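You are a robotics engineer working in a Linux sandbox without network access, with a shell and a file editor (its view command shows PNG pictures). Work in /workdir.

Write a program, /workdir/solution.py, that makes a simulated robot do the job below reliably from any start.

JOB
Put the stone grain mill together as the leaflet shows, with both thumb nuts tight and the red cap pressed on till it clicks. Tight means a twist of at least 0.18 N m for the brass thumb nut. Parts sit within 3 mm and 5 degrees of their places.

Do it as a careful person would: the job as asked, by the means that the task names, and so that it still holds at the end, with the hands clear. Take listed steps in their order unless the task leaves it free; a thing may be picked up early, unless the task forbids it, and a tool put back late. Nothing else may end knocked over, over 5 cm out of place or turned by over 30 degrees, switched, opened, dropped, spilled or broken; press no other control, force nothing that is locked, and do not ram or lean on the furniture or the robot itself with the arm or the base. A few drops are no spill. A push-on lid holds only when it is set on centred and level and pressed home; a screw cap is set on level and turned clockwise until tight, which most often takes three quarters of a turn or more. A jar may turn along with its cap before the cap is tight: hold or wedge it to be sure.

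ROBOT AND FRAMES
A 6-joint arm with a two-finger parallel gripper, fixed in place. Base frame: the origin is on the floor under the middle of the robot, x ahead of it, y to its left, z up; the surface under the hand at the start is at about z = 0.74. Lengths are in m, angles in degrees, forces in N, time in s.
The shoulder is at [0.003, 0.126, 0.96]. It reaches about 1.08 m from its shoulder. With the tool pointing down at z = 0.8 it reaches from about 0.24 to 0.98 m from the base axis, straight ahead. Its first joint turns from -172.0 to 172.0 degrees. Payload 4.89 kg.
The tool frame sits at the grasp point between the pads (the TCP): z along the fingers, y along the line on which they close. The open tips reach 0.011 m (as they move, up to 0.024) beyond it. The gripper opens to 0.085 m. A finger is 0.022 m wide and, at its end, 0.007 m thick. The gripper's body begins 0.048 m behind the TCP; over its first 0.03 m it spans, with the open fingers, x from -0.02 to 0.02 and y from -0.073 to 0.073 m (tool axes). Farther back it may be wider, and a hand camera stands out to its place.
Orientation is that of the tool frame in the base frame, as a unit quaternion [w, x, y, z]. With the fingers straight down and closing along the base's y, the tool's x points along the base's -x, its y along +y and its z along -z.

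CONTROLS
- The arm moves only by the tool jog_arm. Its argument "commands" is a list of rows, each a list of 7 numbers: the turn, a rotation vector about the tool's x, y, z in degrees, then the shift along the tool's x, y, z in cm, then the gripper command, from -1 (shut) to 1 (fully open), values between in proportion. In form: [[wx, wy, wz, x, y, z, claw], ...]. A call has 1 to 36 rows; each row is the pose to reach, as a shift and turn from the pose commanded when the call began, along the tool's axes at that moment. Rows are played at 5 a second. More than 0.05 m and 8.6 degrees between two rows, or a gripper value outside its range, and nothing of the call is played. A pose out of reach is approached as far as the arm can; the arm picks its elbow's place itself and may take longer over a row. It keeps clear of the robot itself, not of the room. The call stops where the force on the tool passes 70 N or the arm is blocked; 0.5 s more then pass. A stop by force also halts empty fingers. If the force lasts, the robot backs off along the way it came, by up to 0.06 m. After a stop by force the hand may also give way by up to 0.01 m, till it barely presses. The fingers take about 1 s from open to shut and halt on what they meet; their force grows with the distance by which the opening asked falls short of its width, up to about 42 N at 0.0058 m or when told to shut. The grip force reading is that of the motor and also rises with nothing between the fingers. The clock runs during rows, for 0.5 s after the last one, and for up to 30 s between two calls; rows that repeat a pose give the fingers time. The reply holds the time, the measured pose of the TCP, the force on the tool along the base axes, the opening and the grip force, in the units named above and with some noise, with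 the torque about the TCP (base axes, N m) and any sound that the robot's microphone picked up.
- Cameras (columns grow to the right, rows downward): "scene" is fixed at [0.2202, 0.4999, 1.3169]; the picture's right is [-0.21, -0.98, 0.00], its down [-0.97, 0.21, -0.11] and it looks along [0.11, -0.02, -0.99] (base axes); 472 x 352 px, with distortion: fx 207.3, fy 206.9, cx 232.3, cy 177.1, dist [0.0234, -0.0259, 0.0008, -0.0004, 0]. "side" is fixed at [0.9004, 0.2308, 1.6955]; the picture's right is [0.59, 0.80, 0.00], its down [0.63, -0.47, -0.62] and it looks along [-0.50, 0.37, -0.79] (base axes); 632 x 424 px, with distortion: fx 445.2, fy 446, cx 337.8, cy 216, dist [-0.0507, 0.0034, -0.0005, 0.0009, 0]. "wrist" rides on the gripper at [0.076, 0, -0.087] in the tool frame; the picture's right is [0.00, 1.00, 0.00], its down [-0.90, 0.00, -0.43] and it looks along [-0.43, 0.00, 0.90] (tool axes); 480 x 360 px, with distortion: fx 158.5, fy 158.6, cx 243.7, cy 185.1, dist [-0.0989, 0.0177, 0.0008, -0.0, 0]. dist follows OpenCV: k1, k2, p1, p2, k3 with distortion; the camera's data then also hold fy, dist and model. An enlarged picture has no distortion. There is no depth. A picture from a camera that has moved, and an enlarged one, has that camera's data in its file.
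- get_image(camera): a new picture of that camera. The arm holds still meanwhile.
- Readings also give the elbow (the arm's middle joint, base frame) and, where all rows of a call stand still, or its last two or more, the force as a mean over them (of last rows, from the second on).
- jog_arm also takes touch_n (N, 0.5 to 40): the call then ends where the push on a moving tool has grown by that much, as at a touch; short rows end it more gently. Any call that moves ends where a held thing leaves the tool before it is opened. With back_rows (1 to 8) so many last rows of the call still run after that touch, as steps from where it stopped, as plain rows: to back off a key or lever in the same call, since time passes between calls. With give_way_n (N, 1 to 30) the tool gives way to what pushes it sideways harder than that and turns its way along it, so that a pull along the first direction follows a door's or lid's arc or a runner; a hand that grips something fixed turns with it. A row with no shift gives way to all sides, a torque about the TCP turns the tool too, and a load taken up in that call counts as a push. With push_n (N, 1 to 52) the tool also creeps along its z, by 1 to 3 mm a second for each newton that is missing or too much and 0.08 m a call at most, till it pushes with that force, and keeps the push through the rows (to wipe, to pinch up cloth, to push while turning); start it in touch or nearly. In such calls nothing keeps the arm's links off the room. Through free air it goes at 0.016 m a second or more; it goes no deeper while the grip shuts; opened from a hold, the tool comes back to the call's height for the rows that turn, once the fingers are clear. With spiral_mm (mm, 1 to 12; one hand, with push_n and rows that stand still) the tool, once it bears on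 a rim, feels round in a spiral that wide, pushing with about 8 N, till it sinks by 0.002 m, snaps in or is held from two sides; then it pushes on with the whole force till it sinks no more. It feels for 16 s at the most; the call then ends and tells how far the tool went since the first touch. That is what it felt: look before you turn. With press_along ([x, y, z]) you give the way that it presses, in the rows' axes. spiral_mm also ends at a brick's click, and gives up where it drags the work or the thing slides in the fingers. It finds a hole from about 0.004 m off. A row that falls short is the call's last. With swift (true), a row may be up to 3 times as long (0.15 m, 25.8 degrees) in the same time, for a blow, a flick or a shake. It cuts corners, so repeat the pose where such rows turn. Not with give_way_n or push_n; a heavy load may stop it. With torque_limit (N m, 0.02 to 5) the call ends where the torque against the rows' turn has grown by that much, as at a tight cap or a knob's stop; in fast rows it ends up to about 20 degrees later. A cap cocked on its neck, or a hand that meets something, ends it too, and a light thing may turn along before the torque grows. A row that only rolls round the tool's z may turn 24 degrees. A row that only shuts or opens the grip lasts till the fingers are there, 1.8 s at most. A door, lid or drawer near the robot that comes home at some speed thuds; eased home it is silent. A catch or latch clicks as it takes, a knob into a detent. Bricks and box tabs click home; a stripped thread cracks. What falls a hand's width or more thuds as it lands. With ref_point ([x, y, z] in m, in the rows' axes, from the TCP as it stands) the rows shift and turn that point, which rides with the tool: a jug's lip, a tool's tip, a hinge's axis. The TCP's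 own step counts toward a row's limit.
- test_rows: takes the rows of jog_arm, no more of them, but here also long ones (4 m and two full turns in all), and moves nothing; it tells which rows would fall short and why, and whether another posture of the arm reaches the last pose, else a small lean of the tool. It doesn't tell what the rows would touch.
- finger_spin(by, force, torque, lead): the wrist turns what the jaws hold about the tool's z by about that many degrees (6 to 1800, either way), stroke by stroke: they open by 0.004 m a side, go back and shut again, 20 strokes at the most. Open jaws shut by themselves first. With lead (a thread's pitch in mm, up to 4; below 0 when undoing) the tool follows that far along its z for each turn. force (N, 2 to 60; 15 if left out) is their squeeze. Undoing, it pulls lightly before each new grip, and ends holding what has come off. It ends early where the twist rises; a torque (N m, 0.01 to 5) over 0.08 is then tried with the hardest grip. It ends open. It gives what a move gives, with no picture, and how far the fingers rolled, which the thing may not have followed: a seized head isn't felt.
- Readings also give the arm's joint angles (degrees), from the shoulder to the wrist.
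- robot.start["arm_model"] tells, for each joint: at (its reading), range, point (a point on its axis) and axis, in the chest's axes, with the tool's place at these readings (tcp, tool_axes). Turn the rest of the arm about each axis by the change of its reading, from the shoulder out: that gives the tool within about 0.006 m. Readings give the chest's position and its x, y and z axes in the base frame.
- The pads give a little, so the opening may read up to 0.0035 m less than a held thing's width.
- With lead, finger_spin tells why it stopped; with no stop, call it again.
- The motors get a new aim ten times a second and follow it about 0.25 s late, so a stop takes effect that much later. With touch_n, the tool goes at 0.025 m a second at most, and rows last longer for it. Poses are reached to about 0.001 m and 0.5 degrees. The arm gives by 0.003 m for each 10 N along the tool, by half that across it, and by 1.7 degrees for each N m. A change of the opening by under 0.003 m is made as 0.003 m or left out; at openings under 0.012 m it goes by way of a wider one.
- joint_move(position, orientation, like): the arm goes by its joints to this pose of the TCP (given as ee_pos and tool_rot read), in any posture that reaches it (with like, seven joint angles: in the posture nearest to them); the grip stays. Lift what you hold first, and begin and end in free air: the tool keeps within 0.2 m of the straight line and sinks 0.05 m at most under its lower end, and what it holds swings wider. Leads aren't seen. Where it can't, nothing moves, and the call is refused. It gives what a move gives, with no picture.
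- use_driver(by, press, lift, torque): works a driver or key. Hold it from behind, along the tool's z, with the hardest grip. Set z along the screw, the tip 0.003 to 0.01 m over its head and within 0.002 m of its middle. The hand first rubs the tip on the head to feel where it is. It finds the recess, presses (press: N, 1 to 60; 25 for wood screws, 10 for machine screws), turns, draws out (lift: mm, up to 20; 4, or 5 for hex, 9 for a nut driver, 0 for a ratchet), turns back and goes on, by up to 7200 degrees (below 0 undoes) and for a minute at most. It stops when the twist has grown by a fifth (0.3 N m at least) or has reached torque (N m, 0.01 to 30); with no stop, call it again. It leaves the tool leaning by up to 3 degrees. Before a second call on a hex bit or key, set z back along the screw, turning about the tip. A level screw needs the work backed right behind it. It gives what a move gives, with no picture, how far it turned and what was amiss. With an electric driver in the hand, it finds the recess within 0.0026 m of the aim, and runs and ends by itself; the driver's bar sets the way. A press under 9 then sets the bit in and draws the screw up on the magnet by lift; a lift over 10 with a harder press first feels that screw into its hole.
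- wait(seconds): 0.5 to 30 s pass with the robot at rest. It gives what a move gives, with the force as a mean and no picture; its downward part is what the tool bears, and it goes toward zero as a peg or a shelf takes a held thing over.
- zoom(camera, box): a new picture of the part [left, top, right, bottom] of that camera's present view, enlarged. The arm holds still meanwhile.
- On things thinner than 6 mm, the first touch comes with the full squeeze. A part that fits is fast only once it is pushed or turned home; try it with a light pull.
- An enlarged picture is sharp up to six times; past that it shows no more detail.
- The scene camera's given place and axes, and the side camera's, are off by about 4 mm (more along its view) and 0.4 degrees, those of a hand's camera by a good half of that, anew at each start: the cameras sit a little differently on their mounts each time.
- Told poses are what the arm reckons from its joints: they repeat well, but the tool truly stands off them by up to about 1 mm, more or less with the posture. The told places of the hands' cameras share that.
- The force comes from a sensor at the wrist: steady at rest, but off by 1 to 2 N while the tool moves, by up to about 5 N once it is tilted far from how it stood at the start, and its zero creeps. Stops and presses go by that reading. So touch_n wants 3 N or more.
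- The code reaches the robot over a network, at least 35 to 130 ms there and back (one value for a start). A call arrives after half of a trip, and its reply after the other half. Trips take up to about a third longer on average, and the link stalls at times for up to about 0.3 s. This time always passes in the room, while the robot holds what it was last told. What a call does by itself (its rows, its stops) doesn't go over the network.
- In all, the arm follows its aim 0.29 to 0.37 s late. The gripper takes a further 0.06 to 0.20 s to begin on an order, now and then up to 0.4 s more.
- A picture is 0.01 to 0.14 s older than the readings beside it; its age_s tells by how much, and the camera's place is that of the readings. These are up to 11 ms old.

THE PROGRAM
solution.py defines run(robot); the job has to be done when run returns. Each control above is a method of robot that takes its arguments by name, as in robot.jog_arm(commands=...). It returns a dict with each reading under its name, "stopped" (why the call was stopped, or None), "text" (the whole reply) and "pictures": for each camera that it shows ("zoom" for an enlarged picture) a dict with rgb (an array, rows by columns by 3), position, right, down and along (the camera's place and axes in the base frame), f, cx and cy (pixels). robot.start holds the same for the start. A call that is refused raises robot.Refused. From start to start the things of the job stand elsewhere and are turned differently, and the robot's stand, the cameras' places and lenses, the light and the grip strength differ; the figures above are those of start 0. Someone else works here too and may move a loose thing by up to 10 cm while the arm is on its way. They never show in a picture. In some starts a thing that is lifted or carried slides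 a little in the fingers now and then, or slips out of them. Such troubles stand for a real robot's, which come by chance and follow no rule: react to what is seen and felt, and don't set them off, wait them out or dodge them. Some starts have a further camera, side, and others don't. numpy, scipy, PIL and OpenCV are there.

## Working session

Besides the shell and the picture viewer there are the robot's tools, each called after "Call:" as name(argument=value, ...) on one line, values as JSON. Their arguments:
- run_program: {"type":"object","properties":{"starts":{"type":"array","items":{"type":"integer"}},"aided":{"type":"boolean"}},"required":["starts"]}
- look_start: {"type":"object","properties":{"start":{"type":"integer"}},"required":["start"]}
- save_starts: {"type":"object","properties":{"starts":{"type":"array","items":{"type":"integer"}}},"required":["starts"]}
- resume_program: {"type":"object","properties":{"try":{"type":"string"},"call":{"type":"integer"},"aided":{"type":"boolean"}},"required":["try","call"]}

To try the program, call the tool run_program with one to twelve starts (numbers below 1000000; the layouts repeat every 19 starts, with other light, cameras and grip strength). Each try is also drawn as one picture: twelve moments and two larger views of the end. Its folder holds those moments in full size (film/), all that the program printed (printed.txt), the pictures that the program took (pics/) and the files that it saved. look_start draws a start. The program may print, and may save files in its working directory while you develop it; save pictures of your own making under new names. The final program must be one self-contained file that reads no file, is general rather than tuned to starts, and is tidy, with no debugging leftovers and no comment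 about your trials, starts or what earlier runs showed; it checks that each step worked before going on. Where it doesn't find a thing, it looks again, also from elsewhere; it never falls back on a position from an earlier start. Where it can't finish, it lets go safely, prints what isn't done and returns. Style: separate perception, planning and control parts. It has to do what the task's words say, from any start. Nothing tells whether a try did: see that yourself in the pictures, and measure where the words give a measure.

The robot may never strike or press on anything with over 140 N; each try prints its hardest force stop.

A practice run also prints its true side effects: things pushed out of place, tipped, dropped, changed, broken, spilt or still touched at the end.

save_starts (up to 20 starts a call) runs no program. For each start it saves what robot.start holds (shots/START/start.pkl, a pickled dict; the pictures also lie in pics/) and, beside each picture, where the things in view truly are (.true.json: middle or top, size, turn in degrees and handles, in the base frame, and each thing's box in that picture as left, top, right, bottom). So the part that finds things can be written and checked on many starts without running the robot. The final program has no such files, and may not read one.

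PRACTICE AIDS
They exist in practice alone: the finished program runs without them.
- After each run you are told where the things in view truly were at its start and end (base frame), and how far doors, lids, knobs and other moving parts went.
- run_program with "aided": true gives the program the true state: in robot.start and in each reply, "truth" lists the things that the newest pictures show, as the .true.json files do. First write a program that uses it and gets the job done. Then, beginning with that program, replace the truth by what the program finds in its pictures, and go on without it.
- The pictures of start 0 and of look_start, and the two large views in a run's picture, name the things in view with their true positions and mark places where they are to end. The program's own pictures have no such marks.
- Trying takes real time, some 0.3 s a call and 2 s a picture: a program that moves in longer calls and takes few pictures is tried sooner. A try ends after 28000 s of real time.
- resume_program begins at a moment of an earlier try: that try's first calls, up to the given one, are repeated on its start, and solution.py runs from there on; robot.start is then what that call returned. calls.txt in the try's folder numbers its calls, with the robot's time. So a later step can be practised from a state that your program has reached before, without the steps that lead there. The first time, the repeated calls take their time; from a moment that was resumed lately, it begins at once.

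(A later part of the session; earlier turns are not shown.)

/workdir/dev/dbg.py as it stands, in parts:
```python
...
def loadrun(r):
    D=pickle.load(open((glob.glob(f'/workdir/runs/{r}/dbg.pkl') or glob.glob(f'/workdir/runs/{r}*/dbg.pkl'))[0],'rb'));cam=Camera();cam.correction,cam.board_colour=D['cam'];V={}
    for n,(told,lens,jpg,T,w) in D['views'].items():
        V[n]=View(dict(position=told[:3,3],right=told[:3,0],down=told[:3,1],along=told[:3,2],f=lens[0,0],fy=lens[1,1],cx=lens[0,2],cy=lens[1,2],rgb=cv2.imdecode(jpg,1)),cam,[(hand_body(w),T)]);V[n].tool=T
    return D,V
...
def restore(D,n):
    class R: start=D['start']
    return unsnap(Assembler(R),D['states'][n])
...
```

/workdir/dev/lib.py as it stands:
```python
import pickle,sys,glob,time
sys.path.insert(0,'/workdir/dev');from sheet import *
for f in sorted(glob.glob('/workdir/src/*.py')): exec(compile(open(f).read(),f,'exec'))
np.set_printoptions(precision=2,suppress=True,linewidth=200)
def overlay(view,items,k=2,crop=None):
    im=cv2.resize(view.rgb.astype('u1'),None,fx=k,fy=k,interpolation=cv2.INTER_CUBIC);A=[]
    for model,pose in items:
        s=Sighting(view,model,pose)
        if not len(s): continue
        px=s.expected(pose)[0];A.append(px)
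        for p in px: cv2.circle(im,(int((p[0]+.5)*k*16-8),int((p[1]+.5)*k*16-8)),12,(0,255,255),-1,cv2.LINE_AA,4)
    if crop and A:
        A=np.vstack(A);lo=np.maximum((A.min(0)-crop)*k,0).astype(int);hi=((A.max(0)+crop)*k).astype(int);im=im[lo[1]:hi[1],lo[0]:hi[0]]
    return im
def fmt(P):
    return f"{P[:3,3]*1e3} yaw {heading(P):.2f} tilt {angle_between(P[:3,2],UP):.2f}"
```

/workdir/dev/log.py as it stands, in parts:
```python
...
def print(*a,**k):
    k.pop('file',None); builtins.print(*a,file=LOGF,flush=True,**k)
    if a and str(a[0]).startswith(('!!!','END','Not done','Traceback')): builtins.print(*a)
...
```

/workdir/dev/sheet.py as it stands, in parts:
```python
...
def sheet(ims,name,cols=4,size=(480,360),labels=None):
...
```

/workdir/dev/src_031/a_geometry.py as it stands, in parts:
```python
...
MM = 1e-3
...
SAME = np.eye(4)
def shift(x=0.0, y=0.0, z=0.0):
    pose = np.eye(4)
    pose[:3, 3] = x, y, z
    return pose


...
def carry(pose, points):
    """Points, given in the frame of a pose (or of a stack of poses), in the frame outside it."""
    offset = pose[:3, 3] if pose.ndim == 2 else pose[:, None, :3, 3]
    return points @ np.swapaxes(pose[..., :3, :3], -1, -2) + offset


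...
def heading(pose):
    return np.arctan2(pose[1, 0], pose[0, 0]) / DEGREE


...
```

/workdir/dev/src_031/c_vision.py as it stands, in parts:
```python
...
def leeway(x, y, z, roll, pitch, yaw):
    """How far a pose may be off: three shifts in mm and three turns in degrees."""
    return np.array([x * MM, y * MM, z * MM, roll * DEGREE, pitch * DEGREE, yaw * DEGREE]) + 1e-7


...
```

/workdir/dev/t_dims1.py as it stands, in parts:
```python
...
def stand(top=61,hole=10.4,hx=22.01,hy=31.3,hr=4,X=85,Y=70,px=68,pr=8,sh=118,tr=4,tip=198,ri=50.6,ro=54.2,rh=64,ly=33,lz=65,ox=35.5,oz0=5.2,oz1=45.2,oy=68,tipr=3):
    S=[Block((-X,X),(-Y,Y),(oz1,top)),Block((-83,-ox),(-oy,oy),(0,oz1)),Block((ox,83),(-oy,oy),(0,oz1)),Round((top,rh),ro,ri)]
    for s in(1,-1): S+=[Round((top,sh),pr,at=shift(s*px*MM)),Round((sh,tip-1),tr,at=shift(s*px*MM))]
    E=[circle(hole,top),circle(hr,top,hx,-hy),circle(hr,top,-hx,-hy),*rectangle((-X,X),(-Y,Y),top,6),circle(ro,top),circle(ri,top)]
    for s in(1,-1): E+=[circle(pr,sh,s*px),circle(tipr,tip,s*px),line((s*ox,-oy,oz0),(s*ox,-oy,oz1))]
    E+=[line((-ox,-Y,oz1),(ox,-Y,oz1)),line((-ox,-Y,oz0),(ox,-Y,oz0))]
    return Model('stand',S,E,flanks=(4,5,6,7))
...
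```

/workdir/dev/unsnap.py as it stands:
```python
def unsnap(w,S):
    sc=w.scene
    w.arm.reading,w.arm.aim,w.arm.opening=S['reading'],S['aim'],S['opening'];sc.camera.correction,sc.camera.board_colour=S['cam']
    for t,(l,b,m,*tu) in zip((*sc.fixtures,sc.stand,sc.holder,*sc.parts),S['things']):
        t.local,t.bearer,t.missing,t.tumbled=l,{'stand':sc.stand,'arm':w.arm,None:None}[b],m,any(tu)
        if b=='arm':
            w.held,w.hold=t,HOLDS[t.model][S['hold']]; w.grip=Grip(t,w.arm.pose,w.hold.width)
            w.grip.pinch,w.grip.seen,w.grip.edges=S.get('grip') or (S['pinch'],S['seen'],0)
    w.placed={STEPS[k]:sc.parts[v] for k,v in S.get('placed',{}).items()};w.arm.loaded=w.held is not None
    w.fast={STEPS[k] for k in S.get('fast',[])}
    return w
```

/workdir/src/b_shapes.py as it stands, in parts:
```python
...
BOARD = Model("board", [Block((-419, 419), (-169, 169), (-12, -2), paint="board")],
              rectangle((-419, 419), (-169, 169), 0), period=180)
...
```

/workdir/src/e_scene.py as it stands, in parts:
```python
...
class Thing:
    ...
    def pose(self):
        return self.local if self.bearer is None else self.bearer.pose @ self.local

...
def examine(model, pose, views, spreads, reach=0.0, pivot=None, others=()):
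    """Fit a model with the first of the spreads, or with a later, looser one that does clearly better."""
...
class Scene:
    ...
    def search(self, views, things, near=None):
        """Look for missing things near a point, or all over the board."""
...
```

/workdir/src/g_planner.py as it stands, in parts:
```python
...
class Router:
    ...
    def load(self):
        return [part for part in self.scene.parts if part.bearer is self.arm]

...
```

View /workdir/m1.png

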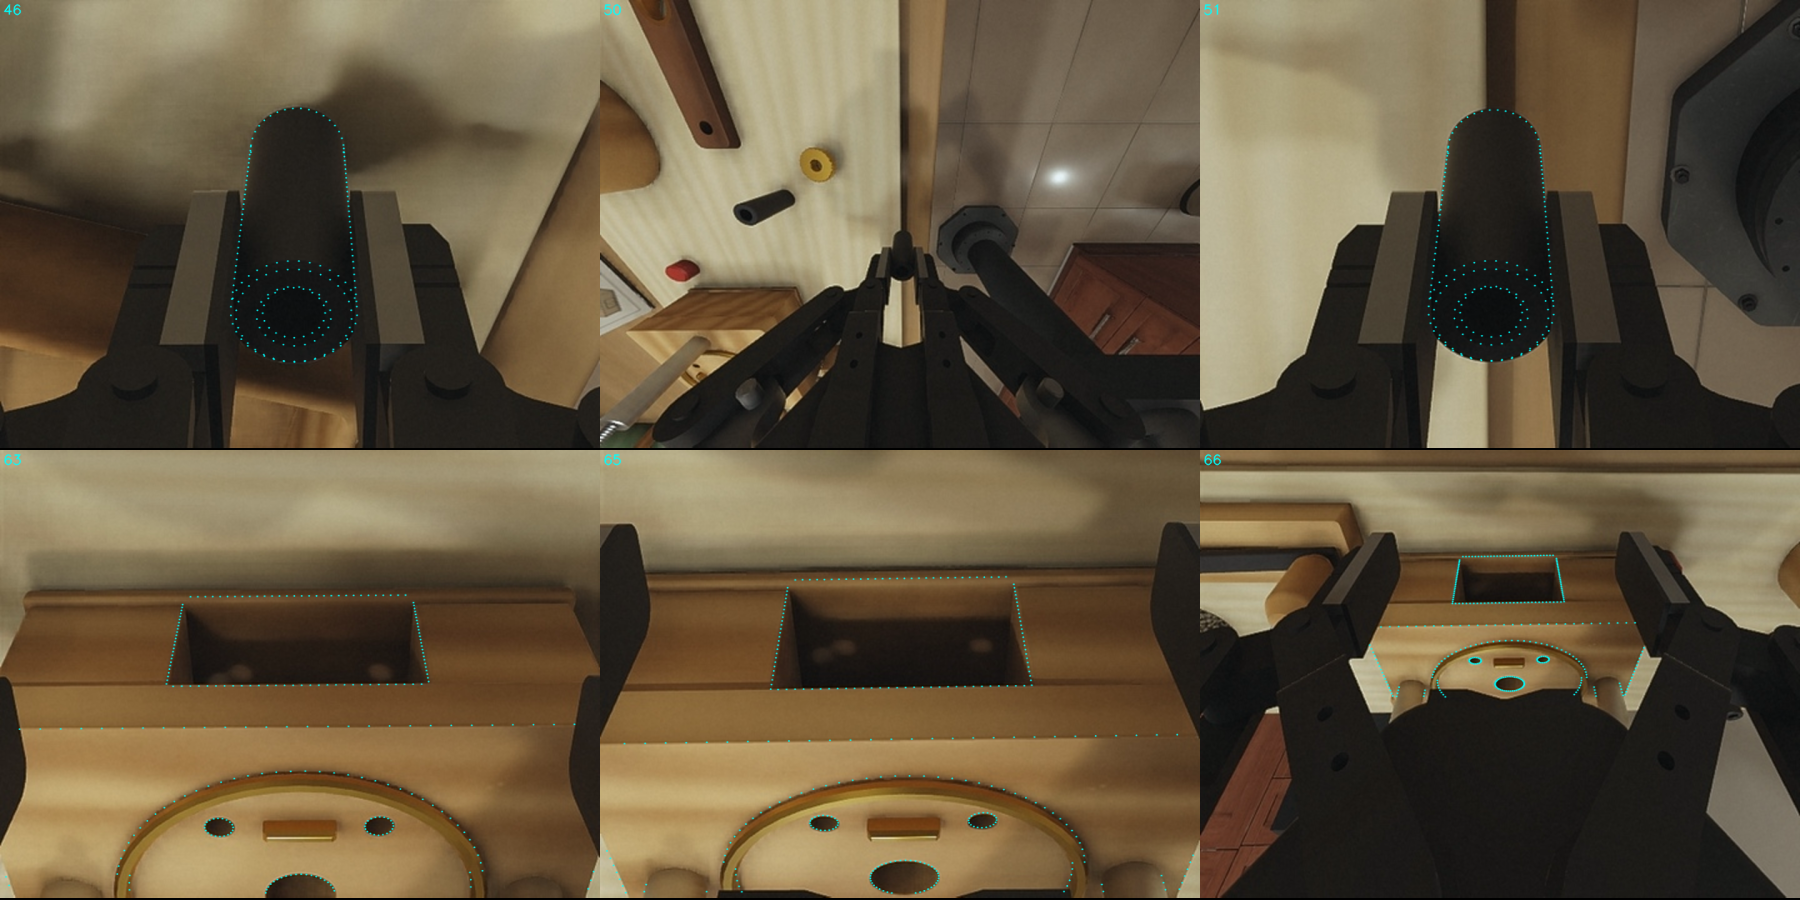

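```bash
cd /workdir; python3 - <<'E'
exec(open('/workdir/dev/dbg.py').read().split("if __name__")[0])
D,V=loadrun('034_start131')
n=66
A=restore(D,n);s=A.scene
print(n,'board',s.board.pose[:3,3],heading(s.board.pose))
p=carry(s.stand.pose,np.array([-.1645,.211,0]));print('spot',p,'in board',carry(inv(s.board.pose),p))
ns=[k for k in V if k<22][:10]+[50]
ims=[overlay(V[k],[(BOARD,s.board.pose)]) for k in ns]
sheet(ims,'/workdir/m1.png',cols=4,size=(450,337),labels=ns)
E
cat src/d_search.py
```

```text
66 board [0.33 0.57 0.75] -0.060991409193982514
spot [0.43 0.43 0.75] in board [ 0.1  -0.14  0.  ]
# ======================================================================================
# Perception: searching pictures for shapes that rest on level ground
# ======================================================================================

# Middle and spread of brightness, redness and yellowness, as in View.tints.
PAINTS = {
    "beech": ((-0.2, 0.12, 0.15), (0.25, 0.055, 0.08)),
    "black": ((-0.88, -0.06, -0.17), (0.25, 0.06, 0.08)),
    "board": ((0.0, 0.0, 0.0), (0.25, 0.05, 0.06)),
    "brass": ((-0.4, 0.12, 0.49), (0.35, 0.09, 0.13)),
    "bronze": ((-0.5, 0.2, 0.31), (0.35, 0.07, 0.11)),
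    "copper": ((-0.85, 0.46, 0.1), (0.3, 0.16, 0.1)),
    "mirror": ((-0.3, 0.05, 0.0), (0.4, 0.1, 0.13)),
    "paper": ((0.05, -0.09, -0.17), (0.25, 0.05, 0.04)),
    "red": ((-0.55, 0.69, -0.08), (0.25, 0.16, 0.07)),
    "steel": ((0.0, -0.1, -0.19), (0.35, 0.06, 0.07)),
    "stone": ((-0.03, -0.09, -0.17), (0.25, 0.04, 0.045)),
    "walnut": ((-0.75, 0.19, 0.02), (0.2, 0.07, 0.08)),
    "white": ((0.28, -0.11, -0.17), (0.14, 0.04, 0.04)),
}


def paint_likeness(tints, paint):
    middle, spread = np.array(PAINTS[paint], np.float32)
    return 1 / (1 + (np.sum(((tints - middle) / spread) ** 2, axis=-1) / 6) ** 2)


def paint_support(model, pose, views, others=()):
    """From 0 to 1: how well the views show the model's paints where the pose puts them."""
    likeness = [np.zeros(1)]
    for paint, points in model.dabs:
        points = carry(pose, points)
        for view in views:
            shown = points[view.shows(points, [(model.body, pose), *others])]
            if len(shown):
                likeness.append(paint_likeness(view.tints(view.pixels(shown)), paint))
    return np.concatenate(likeness).mean()


@lru_cache(maxsize=None)
def outline_from_above(model, rest):
    """Points and directions of the edges that show from above when a model lies in one of its rests."""
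    pose = model.rests[rest]
    points, tangents = model.edges_from(carry(inv(pose), 10 * UP))
    eyes = carry(inv(pose), np.array([[1, 0, 3], [0, 1, 3], [-1, 0, 3], [0, -1, 3]]))
    tangents = tangents @ pose[:3, :3].T
    shown = (np.sum([model.body.hides(points, eye) for eye in eyes], axis=0) <= 1) & (np.abs(tangents[:, 2]) < 0.9)
    some = np.flatnonzero(shown)[::shown.sum() // 100 + 1]
    return carry(pose, points[some]), np.arctan2(tangents[some, 1], tangents[some, 0])


@lru_cache(maxsize=None)
def paints_from_above(model, rest):
    """(paint, point) pairs on the faces that show from above when a model lies in one of its rests."""
    pose, dabs = model.rests[rest], []
    up = pose[2, :3]
    for solid in model.body.solids:
        if solid.paint in PAINTS:
            points = solid.skin(max(1.5 * MM, model.body.radius / 30))
            points = points[~model.body.hides(points, 10 * up) & (solid.distance(points + MM * up) > 0.5 * MM)]
            for aside in np.vstack([pose[:2, :3], -pose[:2, :3]]) * 1.2 * MM:
                points = points[solid.crosses(points + aside + 0.01 * up, points + aside - 0.01 * up, 0)]
            some = np.random.default_rng(0).permutation(carry(pose, points))[:20]
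            dabs += [(solid.paint, point) for point in some]
    return dabs


class Evidence:
    """Maps, over one view, of edges that run in given level directions and of paints."""

    DIRECTIONS = 8

    def __init__(self, view, blur):
        self.view, self.maps, self.blur = view, {}, blur
        rows, columns = view.rgb.shape[:2]
        self.pixels = grid(np.arange(columns), np.arange(rows)).reshape(rows, columns, 2).astype(np.float32)
        coarse = self.pixels[3::6, 3::6]
        rays = np.dstack([coarse, np.ones(coarse.shape[:2])]).reshape(-1, 3) @ inv(view.lens).T
        clear = view.shows(carry(view.pose, 0.25 * rays)).reshape(coarse.shape[:2]).astype(np.float32)
        self.maps["seen"] = cv2.resize(cv2.erode(clear, np.ones((3, 3))), (columns, rows))
        self.tints = view.tints()

    def __getitem__(self, key):
        if key not in self.maps:
            likeness = paint_likeness(self.tints, key) if key in PAINTS else self._edges(key)
            self.maps[key] = likeness.astype(np.float32) * self.maps["seen"]
        return self.maps[key]

    def _edges(self, direction):
        angle = direction * np.pi / self.DIRECTIONS
        vanishing = self.view.lens @ self.view.pose[:3, :3].T @ [np.cos(angle), np.sin(angle), 0]
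        along = unit(vanishing[:2] - self.pixels * vanishing[2])
        likeness = edge_likeness(self.view.slopes, along[..., ::-1] * [-1, 1])
        return cv2.dilate(likeness.astype(np.float32), np.ones((self.blur, self.blur)))


class Mosaic:
    """The evidence of several views, laid over each other on level grids above a patch of ground."""

    def __init__(self, views, low, high, ground, cell=2 * MM):
        self.low, self.ground, self.cell, self.layers = np.array(low), ground, cell, {}
        self.size = np.ceil((np.array(high) - low) / cell).astype(int)
        blurs = [cell * view.lens[0, 0] / (view.eye[2] - ground) for view in views]
        self.evidence = [Evidence(view, 2 * max(1, round(blur / 2)) + 1) for view, blur in zip(views, blurs)]

    def _total(self, key, level):
        corner = shift(*self.low, self.ground + 2 * self.cell * level)
        total = np.zeros(self.size[::-1], np.float32)
        for evidence in self.evidence:
            onto = evidence.view.lens @ (inv(evidence.view.pose) @ corner)[:3, [0, 1, 3]] * [self.cell, self.cell, 1]
            total += cv2.warpPerspective(evidence[key], onto, tuple(self.size), flags=cv2.WARP_INVERSE_MAP | 1)
        return total

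    def _layer(self, key, height):
        level = round(height / (2 * self.cell))
        if ("seen", level) not in self.layers:
            self.layers["seen", level] = self._total("seen", level) + 0.3
        if (key, level) not in self.layers:
            self.layers[key, level] = (self._total(key, level) + 0.05) / self.layers["seen", level]
        return self.layers[key, level]

    def _mean(self, keys, points):
        """For each cell, the mean evidence at the points as they lie around it."""
        total = np.zeros(self.size[::-1], np.float32)
        for key, point in zip(keys, points):
            x, y = np.clip(np.round(point[:2] / self.cell).astype(int), 1 - self.size, self.size - 1)
            total[max(-y, 0):self.size[1] - max(y, 0), max(-x, 0):self.size[0] - max(x, 0)] += \
                self._layer(key, point[2])[max(y, 0):self.size[1] + min(y, 0), max(x, 0):self.size[0] + min(x, 0)]
        return total / len(points) if len(points) else total + 1

    def likely_poses(self, model, rest, count, yaws=None, lift=0.0):
        """The poses in which a model in one of its rests, `lift` above the ground, agrees best with the evidence."""
        points, angles = outline_from_above(model, rest)
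        dabs = paints_from_above(model, rest)
        middle = points.mean(axis=0) * [1, 1, 0]
        period = model.period if np.allclose(np.abs(model.rests[rest][2, 2]), 1) else 360
        gap = min(1.8 * self.cell / norm((points - middle)[:, :2], axis=1).max() / DEGREE, 10)
        peaks = []
        for yaw in spaced(*(yaws or (0, period)), gap):
            pose = turn("z", yaw) @ shift(*lift * UP - middle)
            directions = np.round((angles / np.pi + yaw / 180) * Evidence.DIRECTIONS).astype(int) % Evidence.DIRECTIONS
            scores = self._mean(directions, carry(pose, points))
            scores *= self._mean([paint for paint, _ in dabs], [carry(pose, point) for _, point in dabs]) + 0.1
            for _ in range(count):
                _, score, _, cell = cv2.minMaxLoc(scores)
                cv2.circle(scores, cell, 5, 0, -1)
                peaks.append((score, shift(*self.low + self.cell * np.array(cell), self.ground) @ pose))
        poses = []
        for _, pose in sorted(peaks, key=lambda peak: -peak[0]):
            placed = carry(pose, points)
            twins = [other @ turn("z", angle) for other in poses for angle in range(0, 360, period or 360)]
            if all(norm(placed - carry(twin, points), axis=1).mean() > 6 * self.cell for twin in twins):
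                poses.append(pose)
                if len(poses) == count:
                    break
        return [pose @ model.rests[rest] for pose in poses]
```

View /workdir/m1.png

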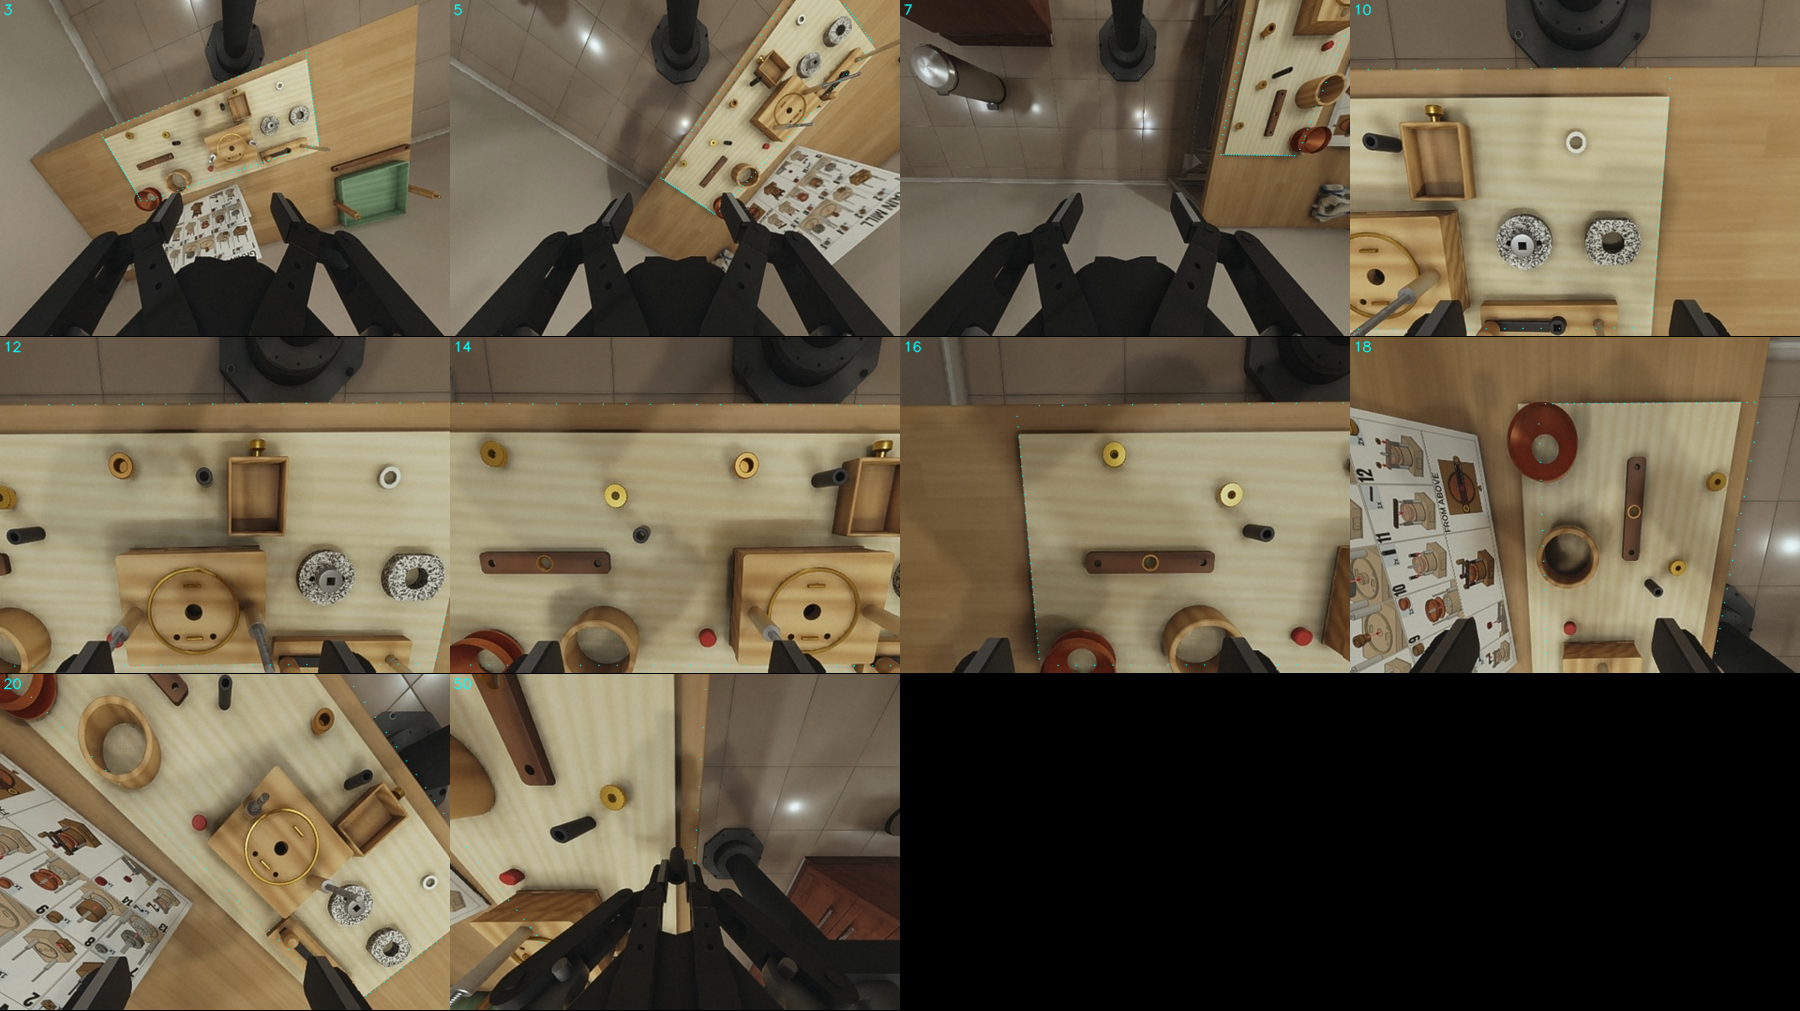

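```bash
cd /workdir; cat /tmp/t7.py | head -60; ls runs | tr '\n' ' '; python3 - <<'E'
import json,glob
t=json.load(open(glob.glob('/workdir/shots/17/*scene*.true.json')[0])) if glob.glob('/workdir/shots/17/*scene*.true.json') else None
print(glob.glob('/workdir/shots/17/*'),glob.glob('/workdir/shots/17/*/*'))
E
grep -i -m5 "board" all_truth.txt
```

```text
exec(open('/workdir/dev/dbg.py').read().split("if __name__")[0])
import re
part=int(sys.argv[1])
fs_=sorted(glob.glob('/workdir/runs/02[3678]_*/dbg.pkl')+glob.glob('/workdir/runs/03[14]_*/dbg.pkl'),key=lambda f:int(re.search(r'start(\d+)',f)[1])%19)
for f in fs_[part::2]:
    r=f.split('/')[3]
    D,V=loadrun(r); n=min(k for k in D['states'] if k!='end'); w=restore(D,n); sc=w.scene
    ns=[k for k in sorted(V) if k<n]
    views=[V[k] for k in ns[-12:-5]]
    out=[]
    t=sc.parts[3]
    if t.local is None: t.put(sc.holder.pose@shift(z=4*MM))
    for t in [sc.holder,*sc.parts]:
        if t.local is None: continue
        oth=sc.hiding(t,sc.holder)
        P=[t.pose@turn('z',y) for y in (0,22,45,67)] if t.model is SPINDLE else [t.pose]
        g=best_of([examine(t.model,p,views,sc.RESTING,4*MM,others=oth) for p in P])
        out.append('%2.0f/%2.0f'%(g.edges*100,g.paint*100))
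    print('%2d'%(int(re.search(r'start(\d+)',r)[1])%19),r[-8:].rjust(8),*out,flush=True)
002_start0 003_start0 004_start0 005_start0 005_start1 005_start13 005_start2 005_start4 005_start6 006_start13 006_start2 006_start4 006_start6 007_start4 008_start0 009_start7 010_start10 010_start11 010_start7 011_start19 011_start20 011_start21 011_start22 011_start23 011_start24 011_start25 011_start27 012_start28 012_start31 012_start32 012_start33 012_start34 012_start35 012_start36 012_start37 013_start3 014_start3 014_start7 015_start3 016_start3 016_start7 017_start3 017_start7 018_start7 019_start3 019_start7 020_start3 020_start7 021_start3 021_start7 022_start1 022_start14 022_start3 022_start7 023_start38 023_start40 023_start41 023_start42 023_start43 023_start47 023_start48 023_start56 024_start47 025_start40 026_start57 026_start61 026_start62 026_start66 026_start67 026_start68 026_start70 026_start75 027_start77 027_start78 027_start79 027_start82 027_start83 027_start84 027_start88 027_start89 027_start90 027_start91 027_start92 027_start94 028_start100 028_start110 028_start111 028_start95 028_start97 028_start98 029_start95 030_start95 031_start114 031_start115 031_start116 031_start117 031_start118 031_start119 031_start120 031_start121 031_start122 031_start123 031_start124 031_start125 032_start119 033_start114 034_start126 034_start127 034_start128 034_start129 034_start130 034_start131 034_start132 034_start133 034_start134 034_start135 034_start136 034_start137 ['/workdir/shots/17/start.pkl', '/workdir/shots/17/pics'] ['/workdir/shots/17/pics/000_wrist.true.json', '/workdir/shots/17/pics/000_scene.png', '/workdir/shots/17/pics/000_side.true.json', '/workdir/shots/17/pics/000_wrist.json', '/workdir/shots/17/pics/000_scene.json', '/workdir/shots/17/pics/000_scene.true.json',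 '/workdir/shots/17/pics/000_wrist.png', '/workdir/shots/17/pics/000_side.json', '/workdir/shots/17/pics/000_side.png']
```

```bash
cd /workdir; cat > /tmp/t9.py <<'E'
exec(open('/workdir/dev/dbg.py').read().split("if __name__")[0])
import re
part=int(sys.argv[1])
fs_=sorted(glob.glob('/workdir/runs/02[3678]_*/dbg.pkl')+glob.glob('/workdir/runs/03[14]_*/dbg.pkl'),key=lambda f:int(re.search(r'start(\d+)',f)[1])%19)
for f in fs_[part::2]:
    r=f.split('/')[3]
    D,V=loadrun(r); n=min(k for k in D['states'] if k!='end'); w=restore(D,n); sc=w.scene
    ns=[k for k in sorted(V) if k<n]
    views=[V[k] for k in ns[-12:-5]]; wide=[V[k] for k in ns[:3]]
    out=[]
    for vs in (wide,views):
        for y in (-30,0,30):
            g=examine(BOARD,sc.board.pose@shift(y=y*MM),vs,[leeway(8,8,1,0,0,2)],10*MM,SAME)
            out.append('%4.0f:%2.0f/%2.0f'%((inv(sc.board.pose)@g.pose)[1,3]/MM,g.edges*100,g.paint*100))
        out.append('|')
    print('%2d'%(int(re.search(r'start(\d+)',r)[1])%19),r[-8:].rjust(8),*out,np.round(sc.board.pose[:2,3],3),round(heading(sc.board.pose),1),flush=True)
E
(python3 /tmp/t9.py 0 > /tmp/o0 2>&1 & python3 /tmp/t9.py 1 > /tmp/o1 2>&1; wait); sort -n /tmp/o0 /tmp/o1
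```

```text
 0 _start38  -31:55/70   -1:69/73   29:46/69 |  -30:53/65   -0:72/70   28:46/64 | [0.33 0.5 ] -0.1
 0 _start57  -29:55/64   -1:69/69   26:49/64 |  -29:52/60   -0:74/66   25:49/60 | [0.33 0.5 ] -0.0
 0 _start95  -32:52/66   -1:67/68   29:48/66 |  -30:52/64   -0:74/69   24:49/64 | [0.33 0.5 ] -0.0
 0 start114  -31:57/62   -1:68/69   24:47/65 |  -29:52/60   -0:73/67   24:48/62 | [0.33 0.5 ] -0.0
 0 start133  -30:54/63   -2:65/68   26:48/65 |  -30:51/62   -0:71/68   29:49/63 | [0.33 0.5 ] 0.1
 1 _start77  -32:62/64   -2:72/69   26:44/63 |  -29:59/64   -0:79/72   28:43/66 | [0.43 0.6 ] 0.0
 1 start115  -31:64/65   -1:75/69   27:48/62 |  -29:59/64   -0:80/70   28:44/65 | [0.43 0.6 ] -0.1
 1 start134  -31:62/67   -1:77/73   27:49/65 |  -29:56/63   -0:80/70   28:44/64 | [0.43 0.6 ] -0.0
 2 _start40  -31:51/67   -2:65/72   41:38/67 |  -30:45/62    0:65/68   28:35/60 | [0.33 0.5 ] -0.1
 2 _start78  -33:49/64   -2:61/71   40:35/66 |  -29:45/59   -0:65/67   29:35/59 | [0.33 0.5 ] 0.1
 2 _start97  -29:54/70   -1:68/72   33:42/66 |  -29:46/64   -0:68/69   30:36/62 | [0.33 0.5 ] -0.0
 2 start116  -30:54/67   -1:72/69   31:43/64 |  -30:44/64   -0:68/68   28:37/61 | [0.33 0.5 ] -0.0
 2 start135  -30:52/69   -1:68/72   32:42/66 |  -30:47/63   -0:67/69   29:37/63 | [0.33 0.5 ] 0.0
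 3 _start41  -33:57/69   -2:69/74   24:43/68 |  -29:55/64   -0:75/68   27:40/65 | [0.33 0.65] 0.1
 3 _start79  -36:59/64   -3:73/71   27:45/65 |  -29:59/64   -0:81/67   27:44/66 | [0.33 0.65] -0.0
 3 _start98  -33:58/69   -2:70/73   22:41/68 |  -29:55/65   -0:74/70   28:40/68 | [0.33 0.65] -0.0
 3 start117  -33:56/66   -2:70/70   25:42/66 |  -30:53/65   -0:77/68   28:38/66 | [0.33 0.65] 0.0
 3 start136  -41:57/64   -2:72/73   27:40/68 |  -29:57/66   -0:79/69   28:41/68 | [0.33 0.65] 0.1
 4 _start42  -39:50/64   -1:66/69   32:38/68 |  -29:46/66   -0:65/69   29:33/69 | [0.48 0.5 ] 0.0
 4 _start61  -30:53/65   -2:66/69   33:41/68 |  -29:48/66   -0:67/68   29:37/69 | [0.48 0.5 ] 0.1
 4 start118  -31:55/69    0:69/69   27:43/68 |  -29:50/70   -0:67/71   25:38/71 | [0.48 0.5 ] 0.1
 4 start137  -29:58/68   -1:71/69   28:45/68 |  -29:54/68   -0:69/70   29:39/70 | [0.48 0.5 ] 0.0
 5 _start43  -32:52/65   -2:69/68   36:47/65 |  -30:51/60   -0:75/63   31:46/60 | [0.43 0.5 ] -0.0
 5 _start62  -34:55/63   -1:70/67   38:49/65 |  -29:50/60   -0:76/63   34:46/62 | [0.43 0.5 ] -0.0
 5 start100  -30:59/67   -2:71/70   40:44/70 |  -29:54/63   -0:75/67   31:43/65 | [0.43 0.5 ] -0.1
 5 start119  -36:56/63   -1:72/69   34:49/66 |  -29:52/61   -0:77/64   31:45/62 | [0.43 0.5 ] 0.0
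 6 _start82  -27:60/71   -1:71/71   31:41/67 |  -29:52/67   -0:66/71   29:34/67 | [0.53 0.45] -0.0
 6 start120  -36:49/61   -1:62/64   32:32/65 |  -29:49/65   -0:68/69   28:34/67 | [0.53 0.45] 0.0
 7 _start83  -29:64/69   -1:74/70   28:47/66 |  -29:56/65   -0:73/69   26:44/64 | [0.33 0.45] -0.0
 7 start121  -31:62/69   -1:70/73   26:46/66 |  -30:52/67   -0:71/69   27:42/64 | [0.33 0.45] -0.0
 8 _start84  -32:55/65   -1:66/70   29:46/67 |  -30:49/61   -0:70/66   29:44/62 | [0.33 0.55] 0.0
 8 start122  -32:55/63   -2:66/69   35:44/66 |  -29:48/60   -0:70/66   30:42/62 | [0.33 0.55] 0.0
 9 _start47  -31:59/69   -1:68/75   32:48/68 |  -29:51/66   -0:69/73   35:40/68 | [0.38 0.65] 0.1
 9 _start66  -32:59/70   -2:69/76   30:47/68 |  -29:50/67   -0:69/73   32:38/66 | [0.38 0.65] -0.1
 9 start123  -31:57/67   -1:65/73   32:44/68 |  -29:49/67   -0:65/73   35:38/68 | [0.38 0.65] -0.0
10 _start48  -33:60/72   -2:72/74   25:46/68 |  -30:52/72   -0:68/75   31:41/69 | [0.48 0.65] -0.0
10 _start67  -33:60/70   -1:72/73   31:47/68 |  -30:53/68   -0:69/73   33:38/68 | [0.48 0.65] 0.0
10 start124  -32:56/70   -2:66/76   30:41/71 |  -30:50/69    0:64/74   32:36/70 | [0.48 0.65] -0.0
11 _start68  -37:48/64   -2:62/70   31:37/65 |  -30:43/62   -0:68/69   33:36/64 | [0.48 0.6 ] -0.0
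11 start125  -40:59/61   -2:70/71   34:43/68 |  -30:49/61   -0:71/69   33:39/66 | [0.48 0.6 ] -0.1
12 _start88  -31:62/66   -1:71/71   26:46/66 |  -30:56/65   -0:71/73   26:41/66 | [0.33 0.65] -0.0
12 start126  -34:55/73   -1:67/75   30:40/69 |  -28:50/68   -0:70/74   27:38/67 | [0.33 0.65] 0.0
13 _start70  -36:54/62   -2:72/64   32:45/59 |  -30:52/62   -0:78/67   30:46/61 | [0.33 0.5 ] 0.1
13 _start89  -29:54/68    0:70/71   25:43/66 |  -30:53/65   -0:76/70   29:43/65 | [0.33 0.5 ] 0.1
13 start127  -29:54/65   -1:72/69   30:42/64 |  -30:52/64   -0:77/69   29:42/65 | [0.33 0.5 ] 0.1
14 _start90  -33:54/68   -2:68/72   32:40/66 |  -30:53/67   -0:71/70   32:38/65 | [0.33 0.6 ] 0.0
14 start128  -31:61/70   -1:71/73   27:43/66 |  -29:55/68   -0:71/72   31:37/66 | [0.33 0.6 ] -0.0
15 _start91  -29:58/69   -1:66/76   35:44/72 |  -29:54/65   -0:70/72   33:43/64 | [0.38 0.55] -0.0
15 start110  -31:59/63   -1:68/70   30:45/65 |  -29:52/59   -0:72/67   32:44/58 | [0.38 0.55] 0.0
15 start129  -38:56/62   -1:66/68   31:44/65 |  -29:52/61   -0:71/67   32:46/60 | [0.38 0.55] 0.0
16 _start92  -29:59/68   -1:72/69   26:38/63 |  -29:53/62   -0:76/66   31:39/58 | [0.38 0.55] -0.0
16 start111  -32:61/65   -1:74/69   24:41/62 |  -29:55/60   -0:77/67   30:42/56 | [0.38 0.55] 0.0
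16 start130  -29:66/69   -1:79/72   30:46/64 |  -29:58/64   -0:79/69   31:43/60 | [0.38 0.55] -0.0
17 start131  -17:54/65   -4:61/65   28:73/72 |  -32:45/58    0:59/62   30:80/68 | [0.33 0.57] -0.1
18 _start56  -39:62/59   -2:73/67   35:42/66 |  -29:58/62   -0:80/68   24:43/66 | [0.38 0.65] 0.1
18 _start75  -39:60/65   -2:76/71   26:45/67 |  -29:57/66   -0:83/71   24:45/68 | [0.38 0.65] -0.0
18 _start94  -33:64/70   -2:78/74   26:50/68 |  -30:56/67   -0:80/71   24:46/66 | [0.38 0.65] 0.0
18 start132  -36:58/62   -2:72/68   37:44/67 |  -29:57/62   -0:79/68   25:42/66 | [0.38 0.65] -0.1
```

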